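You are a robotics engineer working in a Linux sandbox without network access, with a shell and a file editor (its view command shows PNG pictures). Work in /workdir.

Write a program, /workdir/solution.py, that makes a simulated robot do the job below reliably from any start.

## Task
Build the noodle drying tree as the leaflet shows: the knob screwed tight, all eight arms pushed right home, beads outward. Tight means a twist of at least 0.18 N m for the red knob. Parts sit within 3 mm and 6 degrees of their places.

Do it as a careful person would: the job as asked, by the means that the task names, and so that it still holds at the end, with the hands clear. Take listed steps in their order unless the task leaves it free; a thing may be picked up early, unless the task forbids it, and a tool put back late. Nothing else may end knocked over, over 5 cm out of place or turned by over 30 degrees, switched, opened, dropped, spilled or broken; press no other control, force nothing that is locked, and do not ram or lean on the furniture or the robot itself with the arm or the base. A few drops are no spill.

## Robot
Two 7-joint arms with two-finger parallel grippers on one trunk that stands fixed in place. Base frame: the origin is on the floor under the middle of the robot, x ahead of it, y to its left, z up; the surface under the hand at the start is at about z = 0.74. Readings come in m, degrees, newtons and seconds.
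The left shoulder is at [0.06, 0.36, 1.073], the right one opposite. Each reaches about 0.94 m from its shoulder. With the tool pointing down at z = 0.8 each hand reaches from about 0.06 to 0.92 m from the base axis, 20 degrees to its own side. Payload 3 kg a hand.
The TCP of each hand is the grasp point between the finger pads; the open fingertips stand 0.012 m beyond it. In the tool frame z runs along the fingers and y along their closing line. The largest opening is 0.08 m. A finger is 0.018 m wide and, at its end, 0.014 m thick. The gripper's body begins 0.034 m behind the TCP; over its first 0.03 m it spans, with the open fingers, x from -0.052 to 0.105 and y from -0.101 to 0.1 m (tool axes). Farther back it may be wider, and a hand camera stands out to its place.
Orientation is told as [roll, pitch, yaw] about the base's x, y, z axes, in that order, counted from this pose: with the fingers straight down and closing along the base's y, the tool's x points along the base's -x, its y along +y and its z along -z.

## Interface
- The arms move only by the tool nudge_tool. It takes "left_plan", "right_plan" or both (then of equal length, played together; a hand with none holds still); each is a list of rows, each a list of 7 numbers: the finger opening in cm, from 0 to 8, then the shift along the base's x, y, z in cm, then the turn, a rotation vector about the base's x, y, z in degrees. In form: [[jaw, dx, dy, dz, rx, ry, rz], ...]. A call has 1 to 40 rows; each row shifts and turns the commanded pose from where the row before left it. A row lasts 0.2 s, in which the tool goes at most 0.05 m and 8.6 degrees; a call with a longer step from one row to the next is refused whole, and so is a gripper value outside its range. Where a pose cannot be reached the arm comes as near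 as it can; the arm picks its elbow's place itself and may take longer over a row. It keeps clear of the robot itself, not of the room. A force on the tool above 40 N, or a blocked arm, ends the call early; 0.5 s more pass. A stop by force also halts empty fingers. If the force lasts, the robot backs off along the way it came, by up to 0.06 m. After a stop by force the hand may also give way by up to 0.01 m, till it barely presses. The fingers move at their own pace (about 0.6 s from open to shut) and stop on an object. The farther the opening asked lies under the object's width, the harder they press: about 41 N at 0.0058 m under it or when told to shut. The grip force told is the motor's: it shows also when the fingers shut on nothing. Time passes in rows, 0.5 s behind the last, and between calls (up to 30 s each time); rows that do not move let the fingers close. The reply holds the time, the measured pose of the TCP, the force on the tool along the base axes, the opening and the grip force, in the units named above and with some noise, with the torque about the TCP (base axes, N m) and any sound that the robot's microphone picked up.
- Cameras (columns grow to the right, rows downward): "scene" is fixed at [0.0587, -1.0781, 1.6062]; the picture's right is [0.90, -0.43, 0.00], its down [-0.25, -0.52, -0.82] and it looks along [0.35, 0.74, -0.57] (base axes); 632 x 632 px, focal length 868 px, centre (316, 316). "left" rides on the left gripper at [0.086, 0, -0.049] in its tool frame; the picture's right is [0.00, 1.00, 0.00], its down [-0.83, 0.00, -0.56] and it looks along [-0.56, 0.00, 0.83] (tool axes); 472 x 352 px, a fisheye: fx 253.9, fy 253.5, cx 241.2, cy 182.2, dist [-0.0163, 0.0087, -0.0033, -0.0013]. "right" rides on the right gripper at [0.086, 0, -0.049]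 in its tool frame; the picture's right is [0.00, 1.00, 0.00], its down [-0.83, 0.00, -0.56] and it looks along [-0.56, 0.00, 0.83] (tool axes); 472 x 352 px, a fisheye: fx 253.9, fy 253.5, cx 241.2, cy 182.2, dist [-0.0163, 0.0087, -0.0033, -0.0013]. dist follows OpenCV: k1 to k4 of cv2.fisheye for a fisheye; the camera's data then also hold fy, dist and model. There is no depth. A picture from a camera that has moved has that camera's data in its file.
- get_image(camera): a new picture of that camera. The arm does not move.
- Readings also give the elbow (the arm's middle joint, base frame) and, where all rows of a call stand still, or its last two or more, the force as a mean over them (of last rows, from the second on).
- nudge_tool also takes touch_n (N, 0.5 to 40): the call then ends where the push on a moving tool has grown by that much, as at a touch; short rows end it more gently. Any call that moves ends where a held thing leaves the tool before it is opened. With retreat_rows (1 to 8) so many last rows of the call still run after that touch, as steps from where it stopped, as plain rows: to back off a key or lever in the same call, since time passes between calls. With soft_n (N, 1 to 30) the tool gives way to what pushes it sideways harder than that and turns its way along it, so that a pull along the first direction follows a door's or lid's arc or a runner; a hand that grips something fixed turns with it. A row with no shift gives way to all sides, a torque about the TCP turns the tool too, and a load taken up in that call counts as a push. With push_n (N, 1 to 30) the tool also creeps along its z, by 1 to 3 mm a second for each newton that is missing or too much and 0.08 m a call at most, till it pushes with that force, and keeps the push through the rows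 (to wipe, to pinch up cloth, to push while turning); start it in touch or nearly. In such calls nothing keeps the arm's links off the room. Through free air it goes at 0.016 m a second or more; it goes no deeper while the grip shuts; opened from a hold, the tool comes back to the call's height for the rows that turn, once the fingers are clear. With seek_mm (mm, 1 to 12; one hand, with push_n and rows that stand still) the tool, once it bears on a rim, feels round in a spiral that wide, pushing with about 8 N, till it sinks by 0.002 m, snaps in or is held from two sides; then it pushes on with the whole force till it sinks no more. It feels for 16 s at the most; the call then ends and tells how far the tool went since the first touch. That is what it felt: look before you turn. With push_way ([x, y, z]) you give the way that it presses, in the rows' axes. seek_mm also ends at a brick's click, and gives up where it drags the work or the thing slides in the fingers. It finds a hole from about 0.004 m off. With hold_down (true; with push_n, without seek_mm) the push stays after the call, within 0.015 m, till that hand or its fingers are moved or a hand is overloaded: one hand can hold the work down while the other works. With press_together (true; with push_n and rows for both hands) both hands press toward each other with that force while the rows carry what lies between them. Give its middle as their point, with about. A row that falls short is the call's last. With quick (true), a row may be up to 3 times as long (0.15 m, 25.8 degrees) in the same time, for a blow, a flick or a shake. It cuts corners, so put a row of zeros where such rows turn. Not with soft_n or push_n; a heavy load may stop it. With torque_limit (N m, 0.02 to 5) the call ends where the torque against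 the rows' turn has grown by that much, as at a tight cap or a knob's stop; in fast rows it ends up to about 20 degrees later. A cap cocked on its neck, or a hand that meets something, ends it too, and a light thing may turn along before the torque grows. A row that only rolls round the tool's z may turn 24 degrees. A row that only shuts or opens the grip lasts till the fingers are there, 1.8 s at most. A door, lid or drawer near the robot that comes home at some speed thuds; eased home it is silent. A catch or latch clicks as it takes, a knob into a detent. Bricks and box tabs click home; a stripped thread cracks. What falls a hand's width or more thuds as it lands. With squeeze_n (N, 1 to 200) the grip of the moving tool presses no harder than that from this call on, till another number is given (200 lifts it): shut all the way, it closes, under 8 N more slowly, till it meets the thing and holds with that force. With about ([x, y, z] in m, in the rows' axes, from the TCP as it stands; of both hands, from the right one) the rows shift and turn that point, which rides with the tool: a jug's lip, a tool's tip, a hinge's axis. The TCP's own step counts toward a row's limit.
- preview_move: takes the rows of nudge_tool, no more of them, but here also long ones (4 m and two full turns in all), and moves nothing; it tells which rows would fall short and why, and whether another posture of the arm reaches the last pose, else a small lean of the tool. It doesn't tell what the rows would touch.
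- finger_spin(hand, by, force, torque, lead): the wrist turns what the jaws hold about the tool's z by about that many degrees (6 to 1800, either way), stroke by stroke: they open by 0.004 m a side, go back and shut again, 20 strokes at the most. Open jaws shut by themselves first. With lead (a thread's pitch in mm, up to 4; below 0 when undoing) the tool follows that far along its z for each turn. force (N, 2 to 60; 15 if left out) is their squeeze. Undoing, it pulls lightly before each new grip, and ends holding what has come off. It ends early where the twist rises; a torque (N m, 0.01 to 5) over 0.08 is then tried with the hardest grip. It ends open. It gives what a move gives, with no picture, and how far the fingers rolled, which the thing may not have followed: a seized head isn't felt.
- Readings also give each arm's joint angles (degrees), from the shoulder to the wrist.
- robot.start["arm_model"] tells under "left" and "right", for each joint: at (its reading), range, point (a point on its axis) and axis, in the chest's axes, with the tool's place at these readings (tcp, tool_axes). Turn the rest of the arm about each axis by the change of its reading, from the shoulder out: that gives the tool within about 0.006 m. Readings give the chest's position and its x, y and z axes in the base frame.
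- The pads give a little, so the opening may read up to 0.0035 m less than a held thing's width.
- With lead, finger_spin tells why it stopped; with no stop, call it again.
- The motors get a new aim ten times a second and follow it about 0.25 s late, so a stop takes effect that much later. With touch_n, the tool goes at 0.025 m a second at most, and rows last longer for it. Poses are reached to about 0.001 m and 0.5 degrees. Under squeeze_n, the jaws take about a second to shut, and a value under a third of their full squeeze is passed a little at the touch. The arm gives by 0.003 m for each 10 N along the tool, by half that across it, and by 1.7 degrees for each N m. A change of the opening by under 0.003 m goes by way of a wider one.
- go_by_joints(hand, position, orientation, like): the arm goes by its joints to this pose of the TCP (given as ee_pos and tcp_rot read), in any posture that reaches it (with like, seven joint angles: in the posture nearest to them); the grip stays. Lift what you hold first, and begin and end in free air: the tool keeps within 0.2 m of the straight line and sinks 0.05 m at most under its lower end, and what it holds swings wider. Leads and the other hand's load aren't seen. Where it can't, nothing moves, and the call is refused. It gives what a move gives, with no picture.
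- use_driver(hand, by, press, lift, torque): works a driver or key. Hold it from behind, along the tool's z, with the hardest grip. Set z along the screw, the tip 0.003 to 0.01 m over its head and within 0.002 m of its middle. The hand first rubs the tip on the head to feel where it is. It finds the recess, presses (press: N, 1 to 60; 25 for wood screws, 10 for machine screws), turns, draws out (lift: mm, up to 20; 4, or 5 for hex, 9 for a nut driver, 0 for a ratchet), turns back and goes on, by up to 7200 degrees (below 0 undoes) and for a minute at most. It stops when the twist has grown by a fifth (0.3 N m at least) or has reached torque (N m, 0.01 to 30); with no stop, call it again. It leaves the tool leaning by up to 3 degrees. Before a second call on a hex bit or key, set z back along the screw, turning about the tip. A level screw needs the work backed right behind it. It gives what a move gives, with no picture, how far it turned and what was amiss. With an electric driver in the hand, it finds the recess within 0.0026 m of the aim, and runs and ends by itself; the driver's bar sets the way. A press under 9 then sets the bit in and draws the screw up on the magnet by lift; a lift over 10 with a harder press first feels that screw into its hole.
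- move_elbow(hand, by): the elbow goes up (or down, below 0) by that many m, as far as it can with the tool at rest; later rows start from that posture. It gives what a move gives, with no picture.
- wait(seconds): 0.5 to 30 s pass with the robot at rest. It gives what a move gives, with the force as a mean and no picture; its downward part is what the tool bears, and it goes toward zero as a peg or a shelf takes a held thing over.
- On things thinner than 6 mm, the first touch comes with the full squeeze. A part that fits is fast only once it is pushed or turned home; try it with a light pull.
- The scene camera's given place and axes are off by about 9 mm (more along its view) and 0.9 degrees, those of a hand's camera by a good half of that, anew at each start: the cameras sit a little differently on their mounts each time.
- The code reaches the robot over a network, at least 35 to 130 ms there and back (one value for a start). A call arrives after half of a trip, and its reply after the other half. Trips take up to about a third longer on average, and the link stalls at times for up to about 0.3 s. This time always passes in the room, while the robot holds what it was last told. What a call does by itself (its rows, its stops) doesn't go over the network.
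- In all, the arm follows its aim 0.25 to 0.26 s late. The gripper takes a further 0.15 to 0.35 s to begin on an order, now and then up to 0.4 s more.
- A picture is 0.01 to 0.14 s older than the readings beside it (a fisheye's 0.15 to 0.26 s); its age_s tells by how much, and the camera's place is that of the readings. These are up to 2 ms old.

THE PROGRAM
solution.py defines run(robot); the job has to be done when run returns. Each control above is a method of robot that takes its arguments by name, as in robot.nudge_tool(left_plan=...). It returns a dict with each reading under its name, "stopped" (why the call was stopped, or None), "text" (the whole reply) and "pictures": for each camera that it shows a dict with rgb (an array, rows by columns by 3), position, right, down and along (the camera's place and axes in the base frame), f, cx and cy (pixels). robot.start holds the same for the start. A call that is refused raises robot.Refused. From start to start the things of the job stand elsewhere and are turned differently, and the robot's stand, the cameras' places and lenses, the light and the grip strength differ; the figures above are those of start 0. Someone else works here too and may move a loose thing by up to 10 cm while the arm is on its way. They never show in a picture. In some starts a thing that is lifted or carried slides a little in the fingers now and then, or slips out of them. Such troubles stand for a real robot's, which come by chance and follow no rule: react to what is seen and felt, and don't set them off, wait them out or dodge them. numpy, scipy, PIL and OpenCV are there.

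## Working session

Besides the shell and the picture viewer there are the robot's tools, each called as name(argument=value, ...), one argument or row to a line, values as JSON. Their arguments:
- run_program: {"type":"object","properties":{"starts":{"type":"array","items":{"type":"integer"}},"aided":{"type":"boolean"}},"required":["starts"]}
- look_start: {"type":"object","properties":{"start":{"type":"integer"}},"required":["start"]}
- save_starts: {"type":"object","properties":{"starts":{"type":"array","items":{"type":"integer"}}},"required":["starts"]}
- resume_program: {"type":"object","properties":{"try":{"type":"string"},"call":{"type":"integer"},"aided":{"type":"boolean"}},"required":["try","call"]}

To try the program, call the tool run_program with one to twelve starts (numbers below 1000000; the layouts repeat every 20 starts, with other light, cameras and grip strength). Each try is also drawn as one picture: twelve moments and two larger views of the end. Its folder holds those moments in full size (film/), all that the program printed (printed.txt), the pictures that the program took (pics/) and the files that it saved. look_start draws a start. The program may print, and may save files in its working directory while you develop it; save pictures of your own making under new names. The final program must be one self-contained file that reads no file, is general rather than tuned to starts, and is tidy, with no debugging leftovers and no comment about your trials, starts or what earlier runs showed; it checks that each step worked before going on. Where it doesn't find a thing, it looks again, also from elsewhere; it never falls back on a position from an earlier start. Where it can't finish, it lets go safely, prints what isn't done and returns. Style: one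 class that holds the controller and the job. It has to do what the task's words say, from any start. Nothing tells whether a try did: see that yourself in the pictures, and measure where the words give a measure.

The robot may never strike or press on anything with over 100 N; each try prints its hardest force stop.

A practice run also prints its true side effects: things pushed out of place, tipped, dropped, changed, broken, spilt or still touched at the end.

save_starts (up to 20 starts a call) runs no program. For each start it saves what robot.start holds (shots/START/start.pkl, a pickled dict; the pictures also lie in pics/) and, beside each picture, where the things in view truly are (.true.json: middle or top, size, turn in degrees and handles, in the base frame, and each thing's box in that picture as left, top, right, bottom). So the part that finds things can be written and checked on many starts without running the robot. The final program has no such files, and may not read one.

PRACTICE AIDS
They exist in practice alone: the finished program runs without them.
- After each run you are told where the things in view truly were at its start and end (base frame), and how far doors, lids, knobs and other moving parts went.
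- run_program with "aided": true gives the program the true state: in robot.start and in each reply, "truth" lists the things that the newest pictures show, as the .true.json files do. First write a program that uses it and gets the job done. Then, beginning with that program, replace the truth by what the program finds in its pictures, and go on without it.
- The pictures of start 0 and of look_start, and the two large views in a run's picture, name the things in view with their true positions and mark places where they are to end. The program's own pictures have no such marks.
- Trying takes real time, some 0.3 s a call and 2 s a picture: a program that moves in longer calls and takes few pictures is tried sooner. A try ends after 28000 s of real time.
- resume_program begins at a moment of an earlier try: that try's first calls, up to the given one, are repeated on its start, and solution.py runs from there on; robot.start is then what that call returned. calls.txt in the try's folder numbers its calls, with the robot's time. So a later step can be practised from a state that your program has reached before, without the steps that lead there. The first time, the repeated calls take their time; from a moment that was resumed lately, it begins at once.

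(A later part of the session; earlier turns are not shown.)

```bash
cd /workdir; cat src/a_geom.py
```

```text
"""Builds the noodle drying tree: post into the foot, hub, knob, then the eight arms.

Lengths are in metres and angles in degrees. A pose is a 4 x 4 matrix. Every part has its own
frame with z along its axis and the origin at the end that goes in first.
"""
import functools
import itertools
from collections import Counter
from types import SimpleNamespace

import cv2
import numpy as np
from scipy import ndimage
from scipy.optimize import linear_sum_assignment
from scipy.spatial.transform import Rotation

HANDS = ("left", "right")
OTHER = {"left": "right", "right": "left"}
UP = np.array([0.0, 0.0, 1.0])
inv = np.linalg.inv
norm = np.linalg.norm


# ---------------------------------------------------------------- poses

def unit(v):
    return v / np.maximum(norm(v, axis=-1, keepdims=True), 1e-12)


def move(*offset):
    pose = np.eye(4)
    pose[:3, 3] = np.ravel(offset)
    return pose


def turn(*vector):
    pose = np.eye(4)
    pose[:3, :3] = Rotation.from_rotvec(np.ravel(vector), degrees=True).as_matrix()
    return pose


def yawed(angle):
    return turn(0, 0, angle)


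def rotvec(poses):
    return Rotation.from_matrix(poses[..., :3, :3]).as_rotvec(degrees=True)


def apply(pose, points):
    return np.asarray(points) @ np.swapaxes(pose[..., :3, :3], -1, -2) + (
        pose[..., None, :3, 3] if pose.ndim > 2 else pose[:3, 3])


def heading(vector):
    return np.degrees(np.arctan2(vector[1], vector[0]))


def wrap(angle, period=360):
    return (angle + period / 2) % period - period / 2


def twist_between(start, end):
    """The part of the turn from start to end that goes about the vertical."""
    quat = Rotation.from_matrix(end[:3, :3] @ start[:3, :3].T).as_quat()
    return wrap(2 * np.degrees(np.arctan2(quat[2], quat[3])))


def rows_to(start, end, step, way_round=0):
    """Poses on the straight way to end and one more at rest; way_round adds whole turns about the vertical."""
    twist = twist_between(start, end)
    tilt = rotvec(yawed(-twist) @ end @ inv(start))
    twist += 360 * way_round
    offset = end[:3, 3] - start[:3, 3]
    count = int(np.ceil(max(norm(offset) / step, np.hypot(twist, norm(tilt)) / 7.5, 1e-3)))
    shares = np.minimum(np.arange(1, count + 2) / count, 1)[:, None]
    turns = Rotation.from_rotvec(shares * UP * twist, degrees=True) * Rotation.from_rotvec(shares * tilt, degrees=True)
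    poses = np.tile(np.eye(4), (count + 1, 1, 1))
    poses[:, :3, :3] = turns.as_matrix() @ start[:3, :3]
    poses[:, :3, 3] = start[:3, 3] + shares * offset
    return poses


def evened(poses):
    """The rows after the first pose, with overlong ones split and no more than one at rest in a row."""
    rows, resting = [], True
    for start, end in zip(poses, poses[1:]):
        still = np.allclose(start, end, atol=1e-6)
        if norm((end - start)[:3, 3]) > 0.048:
            rows.extend(rows_to(start, end, 0.045)[:-1])
        elif not (still and resting):
            rows.append(end)
        resting = still
    return np.array(rows or poses[-1:])


def with_midpoints(series):
    """Rows of values with the mean of each two neighbours put between them."""
    doubled = np.repeat(series, 2, axis=1)
    return (doubled[:, 1:] + doubled[:, :-1]) / 2


DOWN = turn(0, 180, 0)
LYING = turn(0, 90, 0)


# ---------------------------------------------------------------- the robot's arms and hands

EASY_POSTURE = np.array([0.0, 15, 0, 120, 0, 50, 0])
CAMERA_MOUNT = move(0.086, 0, -0.049) @ turn(0, -34.17, 0) @ yawed(90)
PALM_BOXES = np.array([
    [[-0.030, -0.103, -0.105], [0.030, 0.103, -0.034]],
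    [[-0.052, -0.040, -0.085], [0.000, 0.040, -0.043]],
    [[0.000, -0.022, -0.095], [0.112, 0.022, -0.049]],
    [[-0.045, -0.045, -0.200], [0.045, 0.045, -0.100]],
])


def finger_boxes(opening):
    half = opening / 2
    one = np.array([[[-0.009, half, -0.020], [0.009, half + 0.014, 0.012]],
                    [[-0.011, half, -0.036], [0.011, half + 0.026, -0.020]]])
    return np.concatenate([one, np.sort(one * [1, -1, 1], axis=1)])


def arm_from_model(model, chest):
    tool = move(model["tcp"])
    tool[:3, :3] = Rotation.from_matrix(np.array(model["tool_axes"]).T).as_matrix()
    axes = unit(np.array(model["axis"]) @ chest[:3, :3].T)
    low, high = np.array(model["range"]).T
    return SimpleNamespace(at=np.array(model["at"]), low=low, high=high, axes=axes,
                           points=apply(chest, model["point"]), tool=chest @ tool,
                           cross=np.cross(np.eye(3), axes[:, None]))


def forward(arm, joints):
    """Tool poses and the joints' points and axes for a batch of joint angles."""
    angles = np.radians(joints - arm.at)[..., None, None]
    turns = np.eye(3) + np.sin(angles) * arm.cross + (1 - np.cos(angles)) * (arm.cross @ arm.cross)
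    steps = np.tile(np.eye(4), (len(joints), 7, 1, 1))
    steps[..., :3, :3] = turns
    steps[..., :3, 3] = arm.points - np.einsum("njab,jb->nja", turns, arm.points)
    for j in range(1, 7):
        steps[:, j] = steps[:, j - 1] @ steps[:, j]
    points = np.einsum("njab,jb->nja", steps[..., :3, :3], arm.points) + steps[..., :3, 3]
    return steps[:, 6] @ arm.tool, points, np.einsum("njab,jb->nja", steps[..., :3, :3], arm.axes)


def inverse(arm, goals, joints, rounds, relax=0.0, free_roll=False):
    """Damped least squares from the given joints; returns the joints and what is still missing."""
    low, high = arm.low.copy(), arm.high.copy()
    if free_roll:
        low[6], high[6] = -np.inf, np.inf
    for round_no in range(rounds + 1):
        tools, points, axes = forward(arm, joints)
        change = goals[:, :3, :3] @ np.swapaxes(tools[:, :3, :3], 1, 2)
        error = np.c_[goals[:, :3, 3] - tools[:, :3, 3], 0.2 * np.radians(rotvec(change))]
        miss = norm(error, axis=1)
        if round_no == rounds:
            break
        error *= np.minimum(1, 0.1 / np.maximum(miss, 1e-9))[:, None]
        jacobian = np.concatenate([np.cross(axes, tools[:, None, :3, 3] - points), 0.2 * axes], 2)
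        pull = np.radians(EASY_POSTURE - joints) * [0.3, 0, 1, 0, 0.3, 0, 0] * relax * (round_no < rounds - 4)
        error -= np.einsum("nja,nj->na", jacobian, pull)
        gram = np.swapaxes(jacobian, 1, 2) @ jacobian + 2e-4 * np.eye(6)
        step = pull + (jacobian @ np.linalg.solve(gram, error[..., None]))[..., 0]
        joints = np.clip(joints + np.degrees(np.clip(step, -0.5, 0.5)), low, high)
    if free_roll:
        middle = (arm.low[6] + arm.high[6]) / 2
        joints[:, 6] = middle + wrap(joints[:, 6] - middle)
    return joints, miss


def posture_for(arm, goals):
    """The relaxed, elbow-up joint angles for each goal, and by how much they miss it."""
    offset = goals[:, :3, 3] - arm.points[0]
    bearing = np.degrees(np.arctan2(offset[:, 1], offset[:, 0]))
    seed = np.tile(EASY_POSTURE, (len(goals), 1))
    zero = forward(arm, EASY_POSTURE[None])[0][0, :3, 3] - arm.points[0]
    seed[:, 0] = wrap(bearing - heading(zero)) * arm.axes[0, 2]
    tools, _, axes = forward(arm, seed)
    change = Rotation.from_matrix(goals[:, :3, :3] @ np.swapaxes(tools[:, :3, :3], 1, 2)).as_quat()
    seed[:, 6] = 2 * np.degrees(np.arctan2((change[:, :3] * axes[:, 6]).sum(1), change[:, 3]))
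    return inverse(arm, goals, seed, 22, relax=0.4, free_roll=True)


def strain(arm, joints, miss):
    """Cost of postures: out of reach, near a joint's end, nearly stretched, or with the wrist about to flip."""
    room = np.minimum(joints - arm.low, arm.high - joints)
    tight = np.maximum(0, 1 - room / [20, 15, 20, 8, 20, 15, 20])
    stretched = np.maximum(0, (70 - joints[:, 3]) / 28)
    flipping = np.where(joints[:, 5] > 0, 8 * np.maximum(0, 1 - joints[:, 5] / 35) ** 2, 40)
    return 6 * (tight ** 2).sum(1) + 3 * stretched ** 3 + flipping + 4000 * np.maximum(0, miss - 0.0015)


def link_balls(arm, joints):
    """Balls (centres, radii) that cover the wrist and the forearm, which bulges to one side."""
    tools, points, axes = forward(arm, joints)
    wrist, side = points[:, 5], -axes[:, 5]
    back = axes[:, 4] * np.sign(((points[:, 3] - wrist) * axes[:, 4]).sum(1))[:, None]
    centres = [tools[:, :3, 3] - length * tools[:, :3, 2] for length in (0.21, 0.245)]
    centres += [wrist + length * back + out * side
                for length, out in ((0, 0), (0, 0.075), (0.07, 0.07), (0.14, 0.045), (0.22, 0.01), (0.3, 0))]
    return np.stack(centres, 1), np.array([0.055, 0.055, 0.06, 0.06, 0.06, 0.06, 0.065, 0.065])


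def parking_of(arm, table):
    """Where an idle hand waits: its pose, the arm's posture there, and generous balls round the arm."""
    shoulder = arm.points[0]
    pose = move(shoulder[0] + 0.3, shoulder[1] + 0.14 * np.sign(shoulder[1]), table + 0.4) @ DOWN
    joints = posture_for(arm, pose[None])[0]
    centres, radii = link_balls(arm, joints)
    palm = apply(pose, [[0, -0.06, -0.05], [0, 0.06, -0.05], [0.07, 0, -0.07], [0, 0, -0.13]])
    upper_arm = np.linspace(shoulder, forward(arm, joints)[1][0, 3], 5)
    return SimpleNamespace(pose=pose, joints=joints[0], balls=np.r_[
        np.c_[centres[0], radii + 0.025], np.c_[palm, np.full(4, 0.085)], np.c_[upper_arm, np.full(5, 0.11)]])


def box_gaps(tools, boxes, balls):
    """Distance from each ball to the nearest of the boxes, for each tool pose."""
    local = ((balls[:, :3] - tools[:, None, :3, 3]) @ tools[:, :3, :3]).astype(np.float32)
    nearest = np.full(local.shape[:2], np.inf, np.float32)
    for low, high in boxes.astype(np.float32):
        outside = np.maximum(np.abs(local - (low + high) / 2) - (high - low) / 2, 0)
        nearest = np.minimum(nearest, np.einsum("nmk,nmk->nm", outside, outside))
    return np.sqrt(nearest) - balls[:, 3]


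def ball_gaps(centres, radii, balls):
    """Distance from each ball to the nearest of a moving set of balls, for each place of the set."""
    squares = ((centres ** 2).sum(2)[..., None] + (balls[:, :3] ** 2).sum(1) - 2 * centres @ balls[:, :3].T)
    return (np.sqrt(np.maximum(squares, 0)) - radii[:, None]).min(1) - balls[:, 3]


def lowest(tools, boxes):
    middle, half = boxes.mean(1), (boxes[:, 1] - boxes[:, 0]) / 2
    return (tools[:, 2, 3, None] + tools[:, 2, :3] @ middle.T - np.abs(tools[:, 2, :3]) @ half.T).min(1)


def squeeze(gap, wanted):
    """Cost of a gap that is smaller than wanted; steep once the things would touch."""
    short = np.maximum(0, 1 - gap / wanted)
    return 4 * short ** 2 + np.where(gap <= 0, 30 - 2000 * gap, 0)
```

```bash
cd /workdir; cat src/b_vision.py; cat dev/hooks.py; cat dev/r2.py; cat dev/r8.py; cat dev/ctx.sh
```

```text
# ---------------------------------------------------------------- the parts

SOCKET_FLOOR, SOCKET_TOP = 0.025, 0.055
POST_SHOULDER, POST_LENGTH = 0.185, 0.231
HUB_RADIUS, HUB_HEIGHT, HOLE_HEIGHT, HOLE_BOTTOM = 0.038, 0.038, 0.013, 0.014
BEAD_PLACE, REST_HEIGHT, THREAD_TRAVEL = 0.130, 0.0227, 0.006

EDGE_COLOURS = {
    "green": (-0.3, 1, -0.7), "wood": (1, 0, -1), "red": (1, -1, 0), "dark": (-0.33, -0.34, -0.33),
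    "light": (0.33, 0.34, 0.33), "brown": (-0.2, -0.4, -0.4),
}


def solid(profile_mm, sides, colour, cut_off=False):
    """A turned or square body, given as (height, radius) pairs, with its convex edges."""
    z, r = np.array(profile_mm, float).T / 1000
    angle = (np.arange(sides) + 0.5) * 2 * np.pi / sides
    corner = r * (np.sqrt(2) if sides == 4 else 1)
    corners = np.stack([np.outer(corner, np.cos(angle)), np.outer(corner, np.sin(angle)),
                        np.outer(z, np.ones(sides))], -1)
    facing, dz, dr = angle + np.pi / sides, np.diff(z), np.diff(r)
    faces = unit(np.stack([np.outer(dz, np.cos(facing)), np.outer(dz, np.sin(facing)),
                           np.outer(-dr, np.ones(sides))], -1))
    cap = np.tile(UP, (1, sides, 1))
    bands = np.concatenate([-cap, faces, cap])
    ring, rising = np.diff(np.arctan2(np.r_[-1, -dr, 1], np.r_[0, dz, 0])) > 1e-6, dz > 1e-4
    ring[-1] &= not cut_off
    pairs = [(corners[ring], corners[:-1][rising]), (np.roll(corners, -1, 1)[ring], corners[1:][rising]),
             (bands[:-1][ring], faces[rising]), (bands[1:][ring], np.roll(faces, 1, 1)[rising])]
    edges = [np.concatenate([half.reshape(-1, 3) for half in pair]) for pair in pairs]
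    return SimpleNamespace(z=z, r=r, square=sides == 4, colour=colour, edges=edges)


def mouth(pose, radius_mm, square):
    """The rim of a dark hole that opens along the pose's z."""
    if square:
        outward = np.repeat([[1.0, 0, 0], [0, 1, 0], [-1, 0, 0], [0, -1, 0]], 9, 0)
        points = outward + np.tile(np.linspace(-0.8, 0.8, 9), 4)[:, None] * np.cross(UP, outward)
    else:
        angle = np.arange(16) * np.pi / 8
        points = outward = np.c_[np.cos(angle), np.sin(angle), 0 * angle]
    return SimpleNamespace(colour="dark", edges=None, facing=pose[:3, 2],
                           points=apply(pose, points * radius_mm / 1000), outward=outward @ pose[:3, :3].T)


def hole_pose(number):
    """Where an arm sits in the hub's frame when it is right home."""
    return yawed(45 * number) @ move(HOLE_BOTTOM, 0, HOLE_HEIGHT) @ LYING


SHAPES = {
    "foot": [solid([(0, 85), (22.4, 85), (22.9, 84.5)], 96, "light"),
             solid([(19, 21), (55, 21)], 4, "brown"), mouth(move(0, 0, SOCKET_TOP), 12.5, True)],
    "post": [solid([(0, 10.2), (1.8, 12), (185, 12), (185.01, 7), (219, 7), (222, 4)], 4, "wood")],
    "hub": [solid([(0, 38), (25.3, 38), (25.31, 16.8), (38, 16.8)], 64, "green"),
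            mouth(move(0, 0, HUB_HEIGHT), 7.3, True)]
           + [mouth(hole_pose(k) @ move(0, 0, 0.0236), 6.8, False) for k in range(8)],
    "knob": [solid([(0, 12), (10, 12), (10.01, 12.6), (12.3, 16), (25.6, 16), (31, 11.8), (34, 5)], 48, "red")],
    "arm": [solid([(0, 3.5), (1.5, 5), (123, 5)], 48, "wood"),
            solid([(130 - 8.6 * np.cos(a), 8.7 * np.sin(a)) for a in np.radians(np.arange(15, 180, 15))], 24, "red")],
}

# What shows well of the parts in the hand, and once they are built in.
HELD_SHAPES = dict(SHAPES, knob=[
    solid([(0.2, 11.8), (10, 11.8), (10.01, 12.6), (12.3, 15.8), (16, 15.8)], 48, "red", cut_off=True)])
FITTED_SHAPES = {
    "post": [solid([(30, 12), (185, 12), (185.01, 7), (219, 7), (222, 4)], 4, "wood")],
    "hub": SHAPES["hub"][:1],
    "knob": SHAPES["knob"],
    "arm": [solid([(26, 5), (123, 5)], 48, "wood"), SHAPES["arm"][1]],
}
SEATS = {"post": np.eye(4), "hub": move(0, 0, POST_SHOULDER), "knob": move(0, 0, POST_SHOULDER + HUB_HEIGHT)}


def balls_along(first, last, radius, pitch=0.008):
    z = np.linspace(first, last, int(np.ceil((last - first) / pitch)) + 1)
    return np.c_[0 * z, 0 * z, z, radius + 0 * z]


def balls_round(z, ring, radius, count):
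    angle = np.arange(count) * 2 * np.pi / count
    return np.c_[ring * np.cos(angle), ring * np.sin(angle), z + 0 * angle, radius + 0 * angle]


BULK = {
    "foot": np.r_[balls_round(0.009, 0.072, 0.016, 24), balls_round(0.009, 0.045, 0.016, 14),
                  balls_round(0.044, 0.016, 0.015, 8)],
    "post": np.r_[balls_along(0.012, 0.173, 0.016, 0.014), balls_along(0.19, 0.222, 0.01)],
    "hub": np.r_[balls_round(0.013, 0.025, 0.014, 16), balls_round(0.03, 0.008, 0.01, 6)],
    "knob": balls_along(0.01, 0.018, 0.017),
    "arm": np.r_[balls_along(0.004, 0.12, 0.0055), balls_along(BEAD_PLACE, BEAD_PLACE, 0.009)],
}


def bulk(kind, pose):
    return np.c_[apply(pose, BULK[kind][:, :3]), BULK[kind][:, 3]]


def middle_of(kind, pose):
    return apply(pose, BULK[kind][:, :3].mean(0))


def rings(*radii):
    angle = np.arange(12) * np.pi / 6
    return np.concatenate([radius * np.c_[np.cos(angle + radius), np.sin(angle + radius)] for radius in radii])


def lines(first, last, *sides):
    return np.array([(u, v) for u in np.linspace(first, last, 8) for v in sides], float)


# How each part looks from above: its resting pose, the number of headings to try, the place on its
# axis that is searched for, and spots round that place (in mm) that must or must not have a tint.
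PATTERNS = {
    "foot": (np.eye(4), 1, 0, [
        ("white", True, rings(50, 65, 76)), ("table", True, rings(95, 102)), ("white", False, rings(4, 12))]),
    "hub": (np.eye(4), 1, 0, [
        ("green", True, rings(14, 24, 33)), ("green", False, rings(45, 52)), ("white", False, rings(46, 53))]),
    "knob": (np.eye(4), 1, 0, [
        ("red", True, rings(5, 12)), ("red", True, rings(13)), ("red", False, rings(22, 28)),
        ("white", False, rings(23, 29)), ("wood", False, rings(20, 26))]),
    "post": (move(0, 0, 0.012) @ LYING, 120, 0.1, [
        ("wood", True, rings(4, 9)), ("wood", True, lines(-96, -40, -8, 8)), ("wood", True, lines(20, 80, -8, 8)),
        ("wood", True, lines(60, 116, -3, 3)), ("wood", False, lines(92, 120, -12, 12)),
        ("wood", False, lines(-98, 80, -21, 21)), ("wood", False, lines(-120, -105, -6, 6))]),
    "arm": (move(0, 0, REST_HEIGHT) @ LYING, 180, BEAD_PLACE, [
        ("red", True, rings(2, 4.5)), ("wood", True, lines(-126, -70, -2, 2)), ("wood", True, lines(-65, -13, -2, 2)),
        ("red", False, rings(15)), ("wood", False, lines(-125, -15, -12, 12))]),
}


# ---------------------------------------------------------------- pictures

TABLE_COLOUR = np.array([60.0, 79.0, 98.0])


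def nudged(values):
    """A small pose change from three shifts in mm and three turns in degrees."""
    return move(np.asarray(values[:3]) / 1000) @ turn(values[3:6])


def project(lens, points):
    """Pixels of points that are given in the fisheye camera's own axes."""
    across = norm(points[..., :2], axis=-1) + 1e-12
    angle = np.minimum(np.arctan2(across, points[..., 2]), 1.5)
    bent = angle * np.polyval(np.r_[lens.dist[::-1], 1], angle ** 2)
    return points[..., :2] * (bent / across)[..., None] * lens.focal + lens.centre


def sample(image, pixels):
    flat = pixels.reshape(-1, pixels.shape[-2], 2).astype(np.float32)
    values = cv2.remap(image, flat[..., 0], flat[..., 1], cv2.INTER_LINEAR)
    return values.reshape(pixels.shape[:-1] + image.shape[2:])


def clear_pixels(lens, size, mount, opening):
    """Marks the pixels that show the room rather than the hand or the lens's dark corners."""
    mask = np.zeros(size, np.uint8)
    cv2.circle(mask, tuple(int(c) for c in lens.centre), int(1.05 * lens.focal[0]), 1, -1)
    mask[:3], mask[-3:], mask[:, :3], mask[:, -3:] = 0, 0, 0, 0
    grid = np.array(list(itertools.product(np.linspace(0, 1, 3), repeat=3)))
    knuckle = np.array([[-0.011, opening / 2 + 0.01, -0.036], [0.011, opening / 2 + 0.035, -0.026]])
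    boxes = [*finger_boxes(opening), PALM_BOXES[0], knuckle, np.sort(knuckle * [1, -1, 1], axis=0)]
    for low, high in boxes:
        corners = project(lens, apply(inv(mount), low - 0.001 + grid * (high - low + 0.002)))
        if high[1] - low[1] < 0.1:
            cv2.fillConvexPoly(mask, cv2.convexHull(np.round(corners).astype(np.int32)), 0)
    return mask.astype(np.float32)


def masked(view, camera, balls):
    """The view without the pixels that the balls cover."""
    clear, local = view.clear.copy(), apply(inv(camera), balls[:, :3])
    radii = 1.15 * view.lens.focal[0] * balls[:, 3] / norm(local, axis=1)
    for pixel, radius in zip(project(view.lens, local), radii):
        cv2.circle(clear, (round(pixel[0]), round(pixel[1])), round(radius) + 2, 0, -1)
    return SimpleNamespace(**{**vars(view), "clear": clear})


def tints(rgb):
    """How much each pixel of a white-balanced picture looks like each material, from 0 to 1."""
    def above(value, limit, soft):
        return np.clip((value - limit) / soft + 0.5, 0, 1)

    red, green, blue = np.moveaxis(np.log(rgb + 8), -1, 0)
    warm, cool, bright = red - green, blue - green, green - np.log(TABLE_COLOUR[1] + 8)
    return {
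        "table": above(-warm, 0.12, 0.06) * above(cool, 0.07, 0.06),
        "white": above(bright, 0.25, 0.15) * above(0.13, abs(warm), 0.06) * above(0.14, abs(cool), 0.06),
        "green": above(-warm, 0.14, 0.08) * above(-cool, 0.03, 0.08),
        "red": above(warm, 0.45, 0.15) * above(cool, -0.14, 0.08) * above(red, np.log(65), 0.3),
        "wood": above(warm, 0.05, 0.06) * above(0.42, warm, 0.1) * above(-cool, 0.1, 0.06) * above(bright, -0.4, 0.3),
    }


def seen_from_above(views, cameras, xs, ys, height):
    """Maps of the tints on a level plane, blended from the views in which each spot shows."""
    plane = np.stack([*np.meshgrid(xs, ys), np.full((len(ys), len(xs)), height)], -1)
    total, maps = 1e-6, {}
    for view, camera in zip(views, cameras):
        local = apply(inv(camera), plane)
        pixels = project(view.lens, local)
        weight = (sample(view.well_clear, pixels) > 0.99) * (0.4 / norm(local, axis=-1)) ** 8
        total = total + weight
        for name, image in view.tints.items():
            maps[name] = maps.get(name, 0) + weight * sample(image, pixels)
    return {name: (values / total).astype(np.float32) for name, values in maps.items()}


def match_pattern(kind, maps, xs, ys, table):
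    """All places in the maps that look like the part, best first, as (score, pose) pairs."""
    resting, headings, middle, pattern = PATTERNS[kind]
    pitch, border = 1000 * (xs[1] - xs[0]), 60
    width = len(xs) + 2 * border
    flat = {name: np.pad(maps[name], border).ravel() for name, _, _ in pattern}

    def rate(cells, terms, angle):
        score = 1
        for name, wanted, spots in terms:
            steps = np.round(spots @ yawed(angle)[:2, :2].T / pitch).astype(int) @ [1, width]
            share = flat[name][cells[:, None] + steps].mean(1)
            score = score * (share if wanted else 1 - share)
        return score

    cells = np.flatnonzero(np.pad(maps["on table"], border))
    rough = rate(cells, pattern[:1], 0)
    cells = cells[np.argsort(-rough)[:min(30000 // min(headings, 15), (rough > 0.4).sum())]]
    scores = np.array([rate(cells, pattern, k * 360 / headings) for k in range(headings)])
    best, places = scores.max(0), np.c_[xs[cells % width - border], ys[cells // width - border]]
    found = []
    while len(best) and best.max() > 0.22:
        k = best.argmax()
        place = move(*places[k], table) @ yawed(scores[:, k].argmax() * 360 / headings)
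        found.append((float(best[k]), place @ resting @ move(0, 0, -middle)))
        best[norm(places - places[k], axis=1) < (0.016 if kind == "arm" else 0.06)] = 0
    return found


def table_area(table_tint):
    """The rectangle round the largest patch of the table's colour."""
    labels, _ = ndimage.label(ndimage.binary_opening(table_tint > 0.5, iterations=2))
    area = np.zeros(labels.shape, np.uint8)
    if labels.any():
        rows, columns = np.nonzero(labels == np.bincount(labels[labels > 0]).argmax())
        corners = cv2.boxPoints(cv2.minAreaRect(np.c_[columns, rows].astype(np.int32)))
        cv2.fillConvexPoly(area, np.round(corners).astype(np.int32), 1)
    return area > 0


def standing_things(views, cameras, table):
    """Balls over everything that stands on the table: what no view can see past to the table."""
    xs, ys, heights = np.arange(0.1, 1.3, 0.02), np.arange(-0.9, 0.9, 0.02), np.arange(0.01, 0.29, 0.025)
    grid = np.stack(np.meshgrid(xs, ys, table + heights, indexing="ij"), -1).transpose(2, 1, 0, 3)
    free = np.zeros(grid.shape[:3], bool)
    for view, camera in zip(views, cameras):
        free |= sample(view.tints["table"] * view.well_clear, project(view.lens, apply(inv(camera), grid))) > 0.5
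    ceiling = 0.035 + 2.4 * 0.02 * ndimage.distance_transform_edt(~free[0])
    filled = np.logical_and.accumulate(~free, 0) & (heights[:, None, None] < ceiling)
    filled &= ndimage.binary_erosion(table_area(free[0] * 1.0), iterations=2)
    shell = filled & ~ndimage.binary_erosion(filled, border_value=1)
    return np.c_[grid[shell], np.full(shell.sum(), 0.01)]


def contour(piece, eye):
    """Points on a piece's outline as seen from eye, with the outward direction across the line of sight at each."""
    if piece.edges is None:
        shown = slice(None if unit(eye - piece.points.mean(0)) @ piece.facing > 0.4 else 0)
        outward = unit(np.cross(np.cross(piece.facing, piece.outward), eye - piece.points))
        return piece.points[shown], outward[shown]
    first, last, one, other = piece.edges
    a, b = ((eye - first) * one).sum(1), ((eye - first) * other).sum(1)
    rim = a * b < 0
    first, last = first[rim], last[rim]
    outward = unit(abs(b[rim, None]) * one[rim] + abs(a[rim, None]) * other[rim])
    counts = np.maximum(1, np.round(norm(last - first, axis=1) / 0.0015)).astype(int)
    edge = np.repeat(np.arange(len(counts)), counts)
    share = (np.arange(counts.sum()) - np.repeat(np.cumsum(counts) - counts, counts) + 0.5) / counts[edge]
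    return first[edge] + share[:, None] * (last - first)[edge], outward[edge]


def outline(shape, pose, view):
    """The visible outline of a shape whose pose is given in the camera's axes."""
    eye = inv(pose)[:3, 3]
    rows = []
    for number, piece in enumerate(shape):
        points, outward = contour(piece, eye)
        steps = np.arange(0.005 if piece.edges is None else -0.1, 0.1, 0.002)
        sight = (points + 0.0006 * outward)[:, None] + unit(eye - points)[:, None] * steps[:, None]
        shown = np.ones(len(points), bool)
        for other in shape:
            if other.edges is not None:
                radius = abs(sight[..., :2]).max(-1) if other.square else norm(sight[..., :2], axis=-1)
                inside = radius < np.interp(sight[..., 2], other.z, other.r, left=-1, right=-1)
                shown &= ~(inside & ((steps > 0) | (other.colour == piece.colour))).any(1)
        rows.append((points[shown], outward[shown], np.full(shown.sum(), number)))
    points, outward, pieces = (np.concatenate(column) for column in zip(*rows))
    pixels = project(view.lens, apply(pose, points))
    along = project(view.lens, apply(pose, points + 1e-4 * unit(np.cross(outward, eye - points)))) - pixels
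    normals = unit(along[:, ::-1] * [1, -1])
    shown = sample(view.clear, pixels[None])[0] > 0.99 if len(points) else np.zeros(0, bool)
    return points[shown], pixels[shown], normals[shown], pieces[shown]


def edge_offsets(view, pixels, normals, colours, reach):
    """How far along each normal the strongest fitting edge lies, and whether there is one."""
    steps = np.arange(-reach - 2, reach + 2.01, 0.5)
    line = pixels[:, None] + normals[:, None] * steps[:, None]
    side = normals[:, None, ::-1] * [-1, 1]
    profile = sum((sample(view.rgb, line + k * side) * colours[:, None]).sum(-1) for k in (-1, 0, 1)) / 3
    fall = -2 * ndimage.gaussian_filter1d(profile, 1.5, axis=1, order=1)
    peak = fall[:, 3:-3].argmax(1) + 3
    before, top, after = (fall[np.arange(len(peak)), peak + k] for k in (-1, 0, 1))
    offsets = steps[peak] + 0.25 * (before - after) / np.minimum(before - 2 * top + after, -1e-6)
    return offsets, (top > 2.5) & (top >= before) & (top >= after)


def fit_outline(shape, views, place, spread, reaches):
    """Moves a shape until its outline lies on the pictures' edges.

    place(values, view) gives the shape's pose in that view's camera; the values start at zero and
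    are expected within spread. Returns them with the share of the outline that found its edge.
    """
    spread = np.array(spread, float)
    values = np.zeros(len(spread))
    colours = np.array([EDGE_COLOURS[piece.colour] for piece in shape])
    for reach in reaches:
        slopes, offsets, found, pieces = [], [], [], []
        for view in views:
            points, pixels, normals, piece = outline(shape, place(values, view), view)
            if len(points):
                offset, good = edge_offsets(view, pixels, normals, colours[piece], reach)
                moved = [project(view.lens, apply(place(values + 0.01 * step, view), points))
                         for step in np.diag(spread)]
                slopes.append(((np.array(moved) - pixels) * normals).sum(2).T / 0.01)
                offsets.append(offset), found.append(good), pieces.append(piece)
        if sum(map(len, offsets)) < 20:
            return SimpleNamespace(values=values, support=0.0, shares=np.zeros(len(shape)), scatter=np.inf)
        slopes, offsets, found, pieces = map(np.concatenate, (slopes, offsets, found, pieces))
        step = np.zeros(len(spread))
        for scale in np.geomspace(reach, max(0.4, reach / 6), 12):
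            weights = 0.5 * found / (1 + ((offsets - slopes @ step) / scale) ** 2) ** 2
            step = np.linalg.solve(slopes.T @ (slopes * weights[:, None]) + np.eye(len(spread)),
                                   slopes.T @ (weights * offsets) - values / spread)
        values = values + step * spread
    misses = np.where(found, abs(offsets - slopes @ step), np.inf)
    shares = np.array([np.mean(misses[pieces == k] < 1) if (pieces == k).sum() > 7 else np.nan
                       for k in range(len(shape))])
    return SimpleNamespace(values=values, support=np.mean(misses < 1), shares=shares, scatter=np.median(misses))


def bore_offset(view, hub, hole):
    """The degrees by which a hole's black bore lies off its place round the hub, times a weight; and the weight."""
    angles, heights = np.meshgrid(np.arange(-17, 17.1, 0.5), HOLE_HEIGHT + np.arange(-0.005, 0.0061, 0.001))
    radius, pose = HUB_RADIUS - 0.0012, hub @ yawed(45 * hole)
    wall = np.stack([radius * np.cos(np.radians(angles)), radius * np.sin(np.radians(angles)), heights], -1)
    eye = unit(inv(pose)[:3, 3] - [HUB_RADIUS, 0, HOLE_HEIGHT])
    pixels = project(view.lens, apply(pose, wall))
    if eye[0] < max(0.12, 1.3 * abs(eye[1])) or sample(view.clear, pixels).min() < 0.99:
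        return np.zeros(2)
    shade = sample(view.rgb[..., 1], pixels)
    dark = np.maximum(0, 0.5 - shade / np.percentile(shade, 75))
    return np.array([(dark * angles).mean(), dark.mean()])


# ---- development hooks
import pickle as _pk, time as _tm, traceback as _tb, os as _os
np.set_printoptions(linewidth=200, suppress=True, precision=2)
_LOG = open('trace.txt', 'w'); _N = [0, 0]
def dbg(*a): print(*a, file=_LOG, flush=True)
def _p(M):
    M = np.asarray(M); return f"{np.round(M[:3,3]*1000,1)}z{np.round(M[:3,2],3)}x{heading(M[:3,0]):.1f}"
_B = [None]
def _yaw(): return heading(_B[0].post[:3, 0]) if _B[0] is not None and _B[0].post is not None else 0
class Proxy:
    def __init__(s, robot): s._r = robot; s.start = robot.start; s.Refused = robot.Refused; s.st = dict(robot.start); s.truth = {}
    def __getattr__(s, name):
        f = getattr(s._r, name)
        def g(**k):
            _N[0] += 1
            o = f(**k)
            if name == 'get_image':
                _N[1] += 1; c = k['camera']; s.truth = o.get('truth') or []
                _pk.dump(dict(cam=c, pic=o['pictures'][c], read={a: b for a, b in s.st.items() if a not in ('pictures', 'truth', 'arm_model')}, truth=o.get('truth')), open(f'v{_N[1]:03d}.pkl', 'wb'))
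                near = ''
                if s.truth and s.st[c + '_grip_width'] < 0.04:
                    T = move(s.st[c + '_ee_pos']); T[:3, :3] = Rotation.from_euler('xyz', s.st[c + '_tcp_rot'], degrees=True).as_matrix(); T = T @ DOWN
                    t = min(s.truth, key=lambda t: norm(np.array(t['centre']) - T[:3, 3])); near = f"{t['name']} in tool {apply(inv(T), t['centre'])*1000} tilt {t['tilt']}"
                hub = [t for t in s.truth if t['name'] == 'green hub' and t['centre'][2] > .95]
                if hub: near += f" TRUE hub {np.array(hub[0]['centre'][:2])*1000} {hub[0]['yaw']} " + ' '.join(f"{round((heading(np.subtract(t['centre'],hub[0]['centre'])) - _yaw()) / 45) % 8}:{norm(np.subtract(t['centre'], hub[0]['centre'])[:2])*1000-83:.1f}/{t['tilt']-90}" for t in s.truth if t['name'] == 'drying arm' and .95 < t['centre'][2] < .975)
                dbg(f'  #{_N[0]} picture {_N[1]} {c}', near)
            elif name == 'preview_move':
                if 'would fall short:' in o['text']: dbg(f'  #{_N[0]} preview', o['text'][:170])
            else:
                s.st.update(o)
                h = k.get('hand') or ('left' if 'left_plan' in k else 'right' if 'right_plan' in k else None)
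                extra = {a: b for a, b in o.items() if not a.startswith(('left_', 'right_', 'chest', 'truth', 'pictures', 'text', 'time_s', 'stopped')) and 'allow' not in a}
                if h or extra: h = h or 'right'; dbg(f"  #{_N[0]} t{o['time_s']:.0f} {name[:6]} {h[0]} n{len(k.get(h+'_plan',[]))} p{np.array(s.st[h+'_ee_pos'])*1000} F{s.st[h+'_contact_force']} w{s.st[h+'_grip_width']} q{np.round(s.st[h+'_joint angles']).astype(int)}", {a: b for a, b in k.items() if 'plan' not in a and a not in ('hand','like','position','orientation')} or '', (o['stopped'] or '').split('; the comm')[0].replace('the force on the tool changed by as much as was asked','touch').replace('stopped in ',''), extra or '')
            return o
        return g
def _wrap(name, show):
    f = getattr(TreeBuilder, name, None)
    if f is None: return
    def g(self, *a, **k):
        t = _tm.process_time()
        try: r = f(self, *a, **k)
        except Exception as e:
            dbg('!!', name, repr(e)); raise
        m = show(self, r, *a, **k)
        if m: dbg(name, m, f'({_tm.process_time()-t:.1f}s)')
        return r
    setattr(TreeBuilder, name, g)
def _fit(r): return f"sup {r.support:.2f} sh{r.shares[:3]} sc {r.scatter:.2f} d{r.values}"
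_wrap('route_costs', lambda s, r, h, routes: f"{h[0]} n{len(routes)} worst {r[0][r[1].argmin()]:.1f} cost {r[1].min():.1f}" if len(routes) > 3 and (r[0][r[1].argmin()] > 2 or len(routes) > 20) else None)
_wrap('candidates', lambda s, r, kind, v: f"{kind} {np.array([x[0] for x in r[:11]])}")
_wrap('refine', lambda s, r, kind, pose, views, spread, *a, **k: f"{kind} {_fit(r)} {_p(r.pose)}" if spread != (0.3, 0.1, 0.1, 15) and spread[0] != 8 else None)
_wrap('calibrate', lambda s, r, f: f"foot {_p(s.foot)} " + ' '.join(f"{h} {(inv(CAMERA_MOUNT)@s.mount[h])[:3,3]*1000}{rotvec(inv(CAMERA_MOUNT)@s.mount[h])}" for h in HANDS))
_wrap('map_scenery', lambda s, r, v: f"{len(s.scenery)}")
def _save(b, name):
    _pk.dump({k: v for k, v in b.__dict__.items() if k not in ('robot', 'state')}, open(name + '.pkl', 'wb'))
_fo = fit_outline; _last = [None]
def fit_outline(*a, **k):
    r = _fo(*a, **k); _last[0] = r; return r
_wrap('see_foot', lambda s, r, v: f"{r}")
_wrap('see_fitted', lambda s, r, kind, v: f"{kind} {r} {_fit(_last[0])} hub {_p(s.hub())}")
_wrap('see_knob', lambda s, r, v: f"{r}")
def _rel(s, hole, pose):
    d = inv(s.hub() @ hole_pose(hole)) @ pose; return f"rel {d[:3,3]*1000} {rotvec(d)[:2]}"
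_wrap('see_arm', lambda s, r, hole, v: f"{hole} " + ('None' if r is None else _rel(s, hole, r)))
_ml = TreeBuilder.measure_load
def _measure_load(s, view):
    l = s.load[view.hand]; old = l.pose.copy(); _pk.dump(dict(kind=l.kind, pose=old, post=s.post, fitted=s.fitted, filled=s.filled), open(f'l{_N[1]:03d}.pkl', 'wb'))
    first = [None]; n = [0]
    global fit_outline
    keep = fit_outline
    def spy(*a, **k):
        r = keep(*a, **k); first[0] = first[0] or r; n[0] += 1; return r
    fit_outline = spy
    try: _ml(s, view)
    finally:
        fit_outline = keep; d = inv(PADS) @ l.pose @ inv(old) @ PADS
        dbg('measure_load', l.kind, f"n{n[0]} first sup {first[0].support:.2f} sh{first[0].shares[:2]} sc {first[0].scatter:.2f} change {d[:3,3]*1000}{rotvec(d)}")
TreeBuilder.measure_load = _measure_load
_wrap('choose_grip', lambda s, r, kind, pose: f"{kind} {r[0]} grip {_p(r[1])} seat {heading(r[2][:3,0]):.0f}")
_wrap('plan_arm', lambda s, r, rods: f"{r.hand} hole {r.hole} rod {r.rod} grip {_p(r.grip)} roll {r.roll} cost {r.cost:.1f}")
_wrap('shortfall', lambda s, r, *a: f"{r*1000:.1f}")
_wrap('review', lambda s, r: f"{s.fitted} {s.tight} {s.filled} proud {list(s.proud)}")
_wrap('unwind', lambda s, r, h: f"{h}")
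_wrap('screw_down', lambda s, r, h: f"{r} {s.state[h+'_wrist_torque']}")
_wrap('fit_upright', lambda s, r, kind: _save(s, kind) or f"DONE {kind} call {_N[0]}")
_wrap('fit_knob', lambda s, r: _save(s, 'knob') or f"DONE knob call {_N[0]}")
_wrap('fit_arm', lambda s, r: _save(s, f'arm{len(s.filled)}') or f"DONE arm {len(s.filled)} call {_N[0]}")
_wrap('take_stock', lambda s, r: _save(s, 'stock') or f"DONE stock call {_N[0]}")
def _resume(robot, path):
    b = TreeBuilder.__new__(TreeBuilder); b.__dict__.update(_pk.load(open(path, 'rb'))); b.robot = Proxy(robot); b.state = _pk.load(open(path + '.state', 'rb')); b.robot.st.update(b.state); _B[0] = b; return b
def _save(b, name):
    _pk.dump({k: v for k, v in b.__dict__.items() if k not in ('robot', 'state')}, open(name + '.pkl', 'wb'))
    _pk.dump({k: v for k, v in b.state.items() if k not in ('pictures', 'truth')}, open(name + '.pkl.state', 'wb'))

_at = TreeBuilder.attempt
_S = []
def _attempt(s, step, *a):
    _B[0] = s
    _save(s, f'step{_N[0]:04d}'); dbg(f'STEP call {_N[0]} t{s.state["time_s"]:.0f}')
    try: step(*a)
    except (RuntimeError, s.robot.Refused) as e:
        dbg('SETBACK', repr(e), [f.name for f in _tb.extract_tb(e.__traceback__) if f.name not in ('g', '_attempt', 'next_step')]); s.doubtful = True
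        _S.append(f'#{_N[0]} {str(e)[:70]}')
        if len(_S) > _LIMIT: raise KeyboardInterrupt
TreeBuilder.attempt = _attempt
_LIMIT = 6
def _go(b):
    try: b.build()
    except KeyboardInterrupt: print('GAVE UP', b.left_to_do())
    except Exception as e: dbg(_tb.format_exc()); print('CRASH', repr(e))
    print(*_S, sep=' | '); dbg('END', _tm.process_time())
def run(robot):
    _go(TreeBuilder(Proxy(robot)))
# whole job with drops made on purpose early in the carry, to practise the recovery
_fetch = TreeBuilder.fetch; _play = TreeBuilder.play; _cnt = Counter(); _due = [None]
_PLAN = {('post', 1): .12, ('hub', 1): .18, ('knob', 1): .16, ('knob', 2): .12, ('arm', 1): .12, ('arm', 4): .18, ('arm', 8): .14}
def _f(s, hand, kind, number, grip, roll=0):
    _due[0] = None; _fetch(s, hand, kind, number, grip, roll); _cnt[kind] += 1
    _due[0] = _PLAN.get((kind, _cnt[kind]))
def _pl(s, hand, poses, **o):
    if _due[0] and s.load[hand] and len(poses) > 6:
        z = np.array(poses)[:, 2, 3] - s.table; k = max(1, int(np.argmax(z > _due[0]))) if z.max() > _due[0] else len(z) // 4
        _due[0] = None; kind = s.load[hand].kind
        plan = s.plan_of(hand, poses[:k + 2]); rows = plan[hand + '_plan']
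        s.opening[hand] = OPENING[kind]
        for r in rows[max(0, k - 2):]: r[0] = 100 * OPENING[kind]
        s.note(s.robot.nudge_tool(**plan)); s.aim[hand] = poses[:k + 2][-1]
        s.load[hand], s.loose[kind] = None, []
        raise RuntimeError(f'test drop {kind}')
    return _play(s, hand, poses, **o)
TreeBuilder.fetch = _f; TreeBuilder.play = _pl
_LIMIT = 15
def run(robot):
    _go(TreeBuilder(Proxy(robot)))
#!/bin/bash
# ctx.sh run pattern before after [nth]
awk -v pat="$2" -v n=${5:-1} '$0~pat{c++; if(c==n){print NR; exit}}' /workdir/runs/$1/trace.txt | { read L; sed -n "$((L-$3>1?L-$3:1)),$((L+$4))p" /workdir/runs/$1/trace.txt; } | grep -v '^!!' | sed -e 's/nudge_ //; s/  */ /g; s/([0-9.]*s)//; s/TRUE hub/TH/; s/ (right hand)//; s/ (left hand)//; s/drying arm in tool/arm/; s/touch_n/tn/' | { if [ -z "$Q" ]; then sed -e 's/ q\[[^]]*\]//'; else cat; fi; } | cut -c1-${W:-190}
```

```bash
cd /workdir; cat dev/vv.py; grep -n "SETBACK\|DONE" runs/034_start30/trace.txt | cut -c1-200; Q=1 W=230 dev/ctx.sh 034_start30 "did not close on the knob" 28 3
```

```text
exec(open('/workdir/dev/off.py').read())
# usage: vv.py run nums... : plain pictures
run=sys.argv[1]; ims=[]
for n in map(int,sys.argv[2:]):
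    l=pickle.load(open(f'/workdir/runs/{run}/v{n:03d}.pkl','rb')); v=mkview(l); im=overlay(v,[]); cv2.putText(im,str(n),(8,24),0,.8,(0,255,255),2); ims.append(im)
sheet(ims,'dev/a.png',2 if len(ims)<5 else 3,.8 if len(ims)<5 else .55)
114:take_stock DONE stock call 122 (26.3s)
145:SETBACK RuntimeError('test drop post') ['fit_upright', 'carry_on', 'line_up', 'travel', '_pl']
222:fit_upright DONE post call 228 (4.9s)
237:SETBACK RuntimeError('test drop hub') ['fit_upright', 'carry_on', 'line_up', 'travel', '_pl']
307:fit_upright DONE hub call 311 (4.7s)
320:SETBACK RuntimeError('test drop knob') ['fit_knob', 'carry_on', 'line_up', 'travel', '_pl']
364:SETBACK RuntimeError('test drop knob') ['fit_knob', 'carry_on', 'line_up', 'travel', '_pl']
441:SETBACK RuntimeError('the fingers did not close on the knob') ['fit_knob', 'tip_knob', '_f', 'fetch', 'grasp']
518:SETBACK RuntimeError('the fingers did not close on the knob') ['fit_knob', 'tip_knob', '_f', 'fetch', 'grasp']
597:SETBACK RuntimeError('the fingers did not close on the knob') ['fit_knob', 'tip_knob', '_f', 'fetch', 'grasp']
675:SETBACK RuntimeError('the fingers did not close on the knob') ['fit_knob', 'tip_knob', '_f', 'fetch', 'grasp']
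753:SETBACK RuntimeError('the fingers did not close on the knob') ['fit_knob', 'tip_knob', '_f', 'fetch', 'grasp']
832:SETBACK RuntimeError('the fingers did not close on the knob') ['fit_knob', 'tip_knob', '_f', 'fetch', 'grasp']
913:SETBACK RuntimeError('the fingers did not close on the knob') ['fit_knob', 'tip_knob', '_f', 'fetch', 'grasp']
994:SETBACK RuntimeError('the fingers did not close on the knob') ['fit_knob', 'tip_knob', '_f', 'fetch', 'grasp']
1074:SETBACK RuntimeError('the fingers did not close on the knob') ['fit_knob', 'tip_knob', '_f', 'fetch', 'grasp']
1152:SETBACK RuntimeError('the fingers did not close on the knob') ['fit_knob', 'tip_knob', '_f', 'fetch', 'grasp']
refine knob sup 0.81 sh[0.81] sc 0.35 d[-0.2 0.11 0.57 0.2 -0.05 -5.93] [ 646.8 -443.4 774.2]z[-0.07 0.06 -1. ]x-35.9 
refine knob sup 0.48 sh[0.48] sc 1.05 d[ 0.96 -0.06 -4.21 0. -0. 8.5 ] [ 663.7 -440.6 752.4]z[-0.99 -0.15 -0. ]x31.2 
refine knob sup 0.49 sh[0.49] sc 1.05 d[ 1.48 0.06 -4.8 -0.02 -0.08 5.28] [ 660.3 -441.5 762.8]z[-0.76 -0.07 -0.64]x5.2 
refine knob sup 0.77 sh[0.77] sc 0.38 d[-0.19 -0.2 0.42 0.17 -0.08 -3.56] [ 647.1 -442.9 774. ]z[-0.09 0.01 -1. ]x-3.5 
refine knob sup 0.49 sh[0.49] sc 1.09 d[ 1.38 -1.13 -4.36 0.01 -0.03 -14.39] [ 663.3 -438.4 752.3]z[-0.96 -0.27 -0. ]x11.0 
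refine knob sup 0.42 sh[0.42] sc 1.22 d[ 1.97 -0.34 -3.2 0.05 -0.01 -12.31] [ 660. -438.5 764.4]z[-0.73 -0.23 -0.64]x17.7 
refine knob sup 0.74 sh[0.74] sc 0.45 d[-0.11 -0.42 0.49 0.12 -0.07 -0.51] [ 647. -442.3 774.1]z[-0.07 -0.04 -1. ]x29.5 
refine knob sup 0.37 sh[0.37] sc 1.49 d[ 0.95 1.16 3.58 0.09 -0.04 3.83] [ 654.5 -426.3 760.2]z[-0.44 -0.9 -0. ]x67.2 
refine knob sup 0.41 sh[0.41] sc 1.75 d[ 0.85 1.52 -1.85 -0.02 -0. 1.68] [ 652.9 -429.6 765.7]z[-0.36 -0.68 -0.64]x61.7 
refine knob sup 0.69 sh[0.69] sc 0.52 d[ 0.05 -0.61 0.73 0.12 -0.1 1.17] [ 646.6 -441.9 774.3]z[-0.04 -0.07 -1. ]x61.2 
refine knob sup 0.45 sh[0.45] sc 1.21 d[ 0.46 1.5 2.64 -0.02 -0.01 0.77] [ 646.1 -424.1 759.3]z[ 0.01 -1. 0. ]x-58.6 
refine knob sup 0.42 sh[0.42] sc 1.63 d[ 0.35 1.56 0.01 -0.01 0.01 -1.09] [ 646.4 -428. 767.6]z[-0.01 -0.77 -0.64]x88.9 
refine knob sup 0.71 sh[0.71] sc 0.56 d[ 0.21 -0.66 1.08 0.02 -0.04 -1.83] [ 646.1 -441.8 774.7]z[-0. -0.09 -1. ]x88.2 
refine knob sup 0.42 sh[0.42] sc 1.38 d[-0.81 0.99 3.77 -0.02 -0.02 5.57] [ 635.4 -427.6 760.4]z[ 0.58 -0.81 0. ]x-37.8 
refine knob sup 0.44 sh[0.44] sc 1.41 d[-0.09 1.81 1. 0.03 0.04 -5.68] [ 640.2 -429. 768.6]z[ 0.32 -0.7 -0.64]x114.3 
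refine knob sup 0.67 sh[0.67] sc 0.71 d[ 0.33 -0.57 1.25 0.05 0.01 0.31] [ 645.4 -441.9 774.8]z[ 0.04 -0.07 -1. ]x120.3 
refine knob sup 0.37 sh[0.37] sc 1.66 d[-1.07 0.41 0.64 -0.01 -0. 8.15] [ 629.2 -435.5 757.3]z[ 0.93 -0.37 0. ]x-76.3 
refine knob sup 0.47 sh[0.47] sc 1.09 d[ 3.18 -1.49 -3.54 0.09 -0.02 28.96] [ 636.3 -442.7 764. ]z[ 0.77 -0.01 -0.64]x178.8 
refine knob sup 0.70 sh[0.7] sc 0.64 d[ 0.44 -0.43 1.56 0.03 0.04 -1.02] [ 645. -442.3 775.1]z[ 0.07 -0.04 -1. ]x149.0 
 #409 t663 r n16 p[ 645.1 -444.7 817.7] F[1.2, -0.2, -0.5] w0.0558 q[-15 41 -6 102 53 72 36] 
 #411 picture 75 right TH [755. -96.] 7.0 
refine knob sup 0.81 sh[0.81] sc 0.61 d[ 0.34 0. 0. -0. 0. 0.03] [ 646.6 -443.6 774.8]z[-0.04 0.08 -1. ]x-63.0 
 #412 t666 r n8 p[ 644.8 -444.5 785.2] F[0.5, 0.3, -0.8] w0.0558 q[-16 45 -5 100 54 70 34] {'tn': 6} 
 #413 t667 r n2 p[ 645.6 -444.8 786.7] F[0.2, -0.8, -0.8] w0.0558 q[-16 45 -5 100 54 70 34] 
 #414 t669 r n9 p[ 646.1 -444.9 769.8] F[0.1, -0.6, -0.3] w0.0558 q[-16 47 -5 99 54 70 33] {'tn': 3} row 7: touch 
 #415 t670 r n2 p[ 645.9 -444.8 771. ] F[0.3, 0.0, 0.3] w0.0558 q[-16 47 -5 99 54 70 33] 
 #416 t671 r n4 p[ 645.9 -444.8 771. ] F[0.6, 1.3, 0.5] w0.0558 q[-16 47 -5 99 54 70 33] 
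 #417 t673 r n7 p[ 645.1 -444.7 821.2] F[-0.3, 0.5, -0.6] w0.0558 q[-16 40 -6 102 53 72 36] 
SETBACK RuntimeError('the fingers did not close on the knob') ['fit_knob', 'tip_knob', '_f', 'fetch', 'grasp']
STEP call 417 t673
 #419 t677 r n14 p[ 740.9 -78.5 1088.6] F[0.1, -0.5, 0.5] w0.0806 q[29 34 -6 68 -4 75 69] 
```

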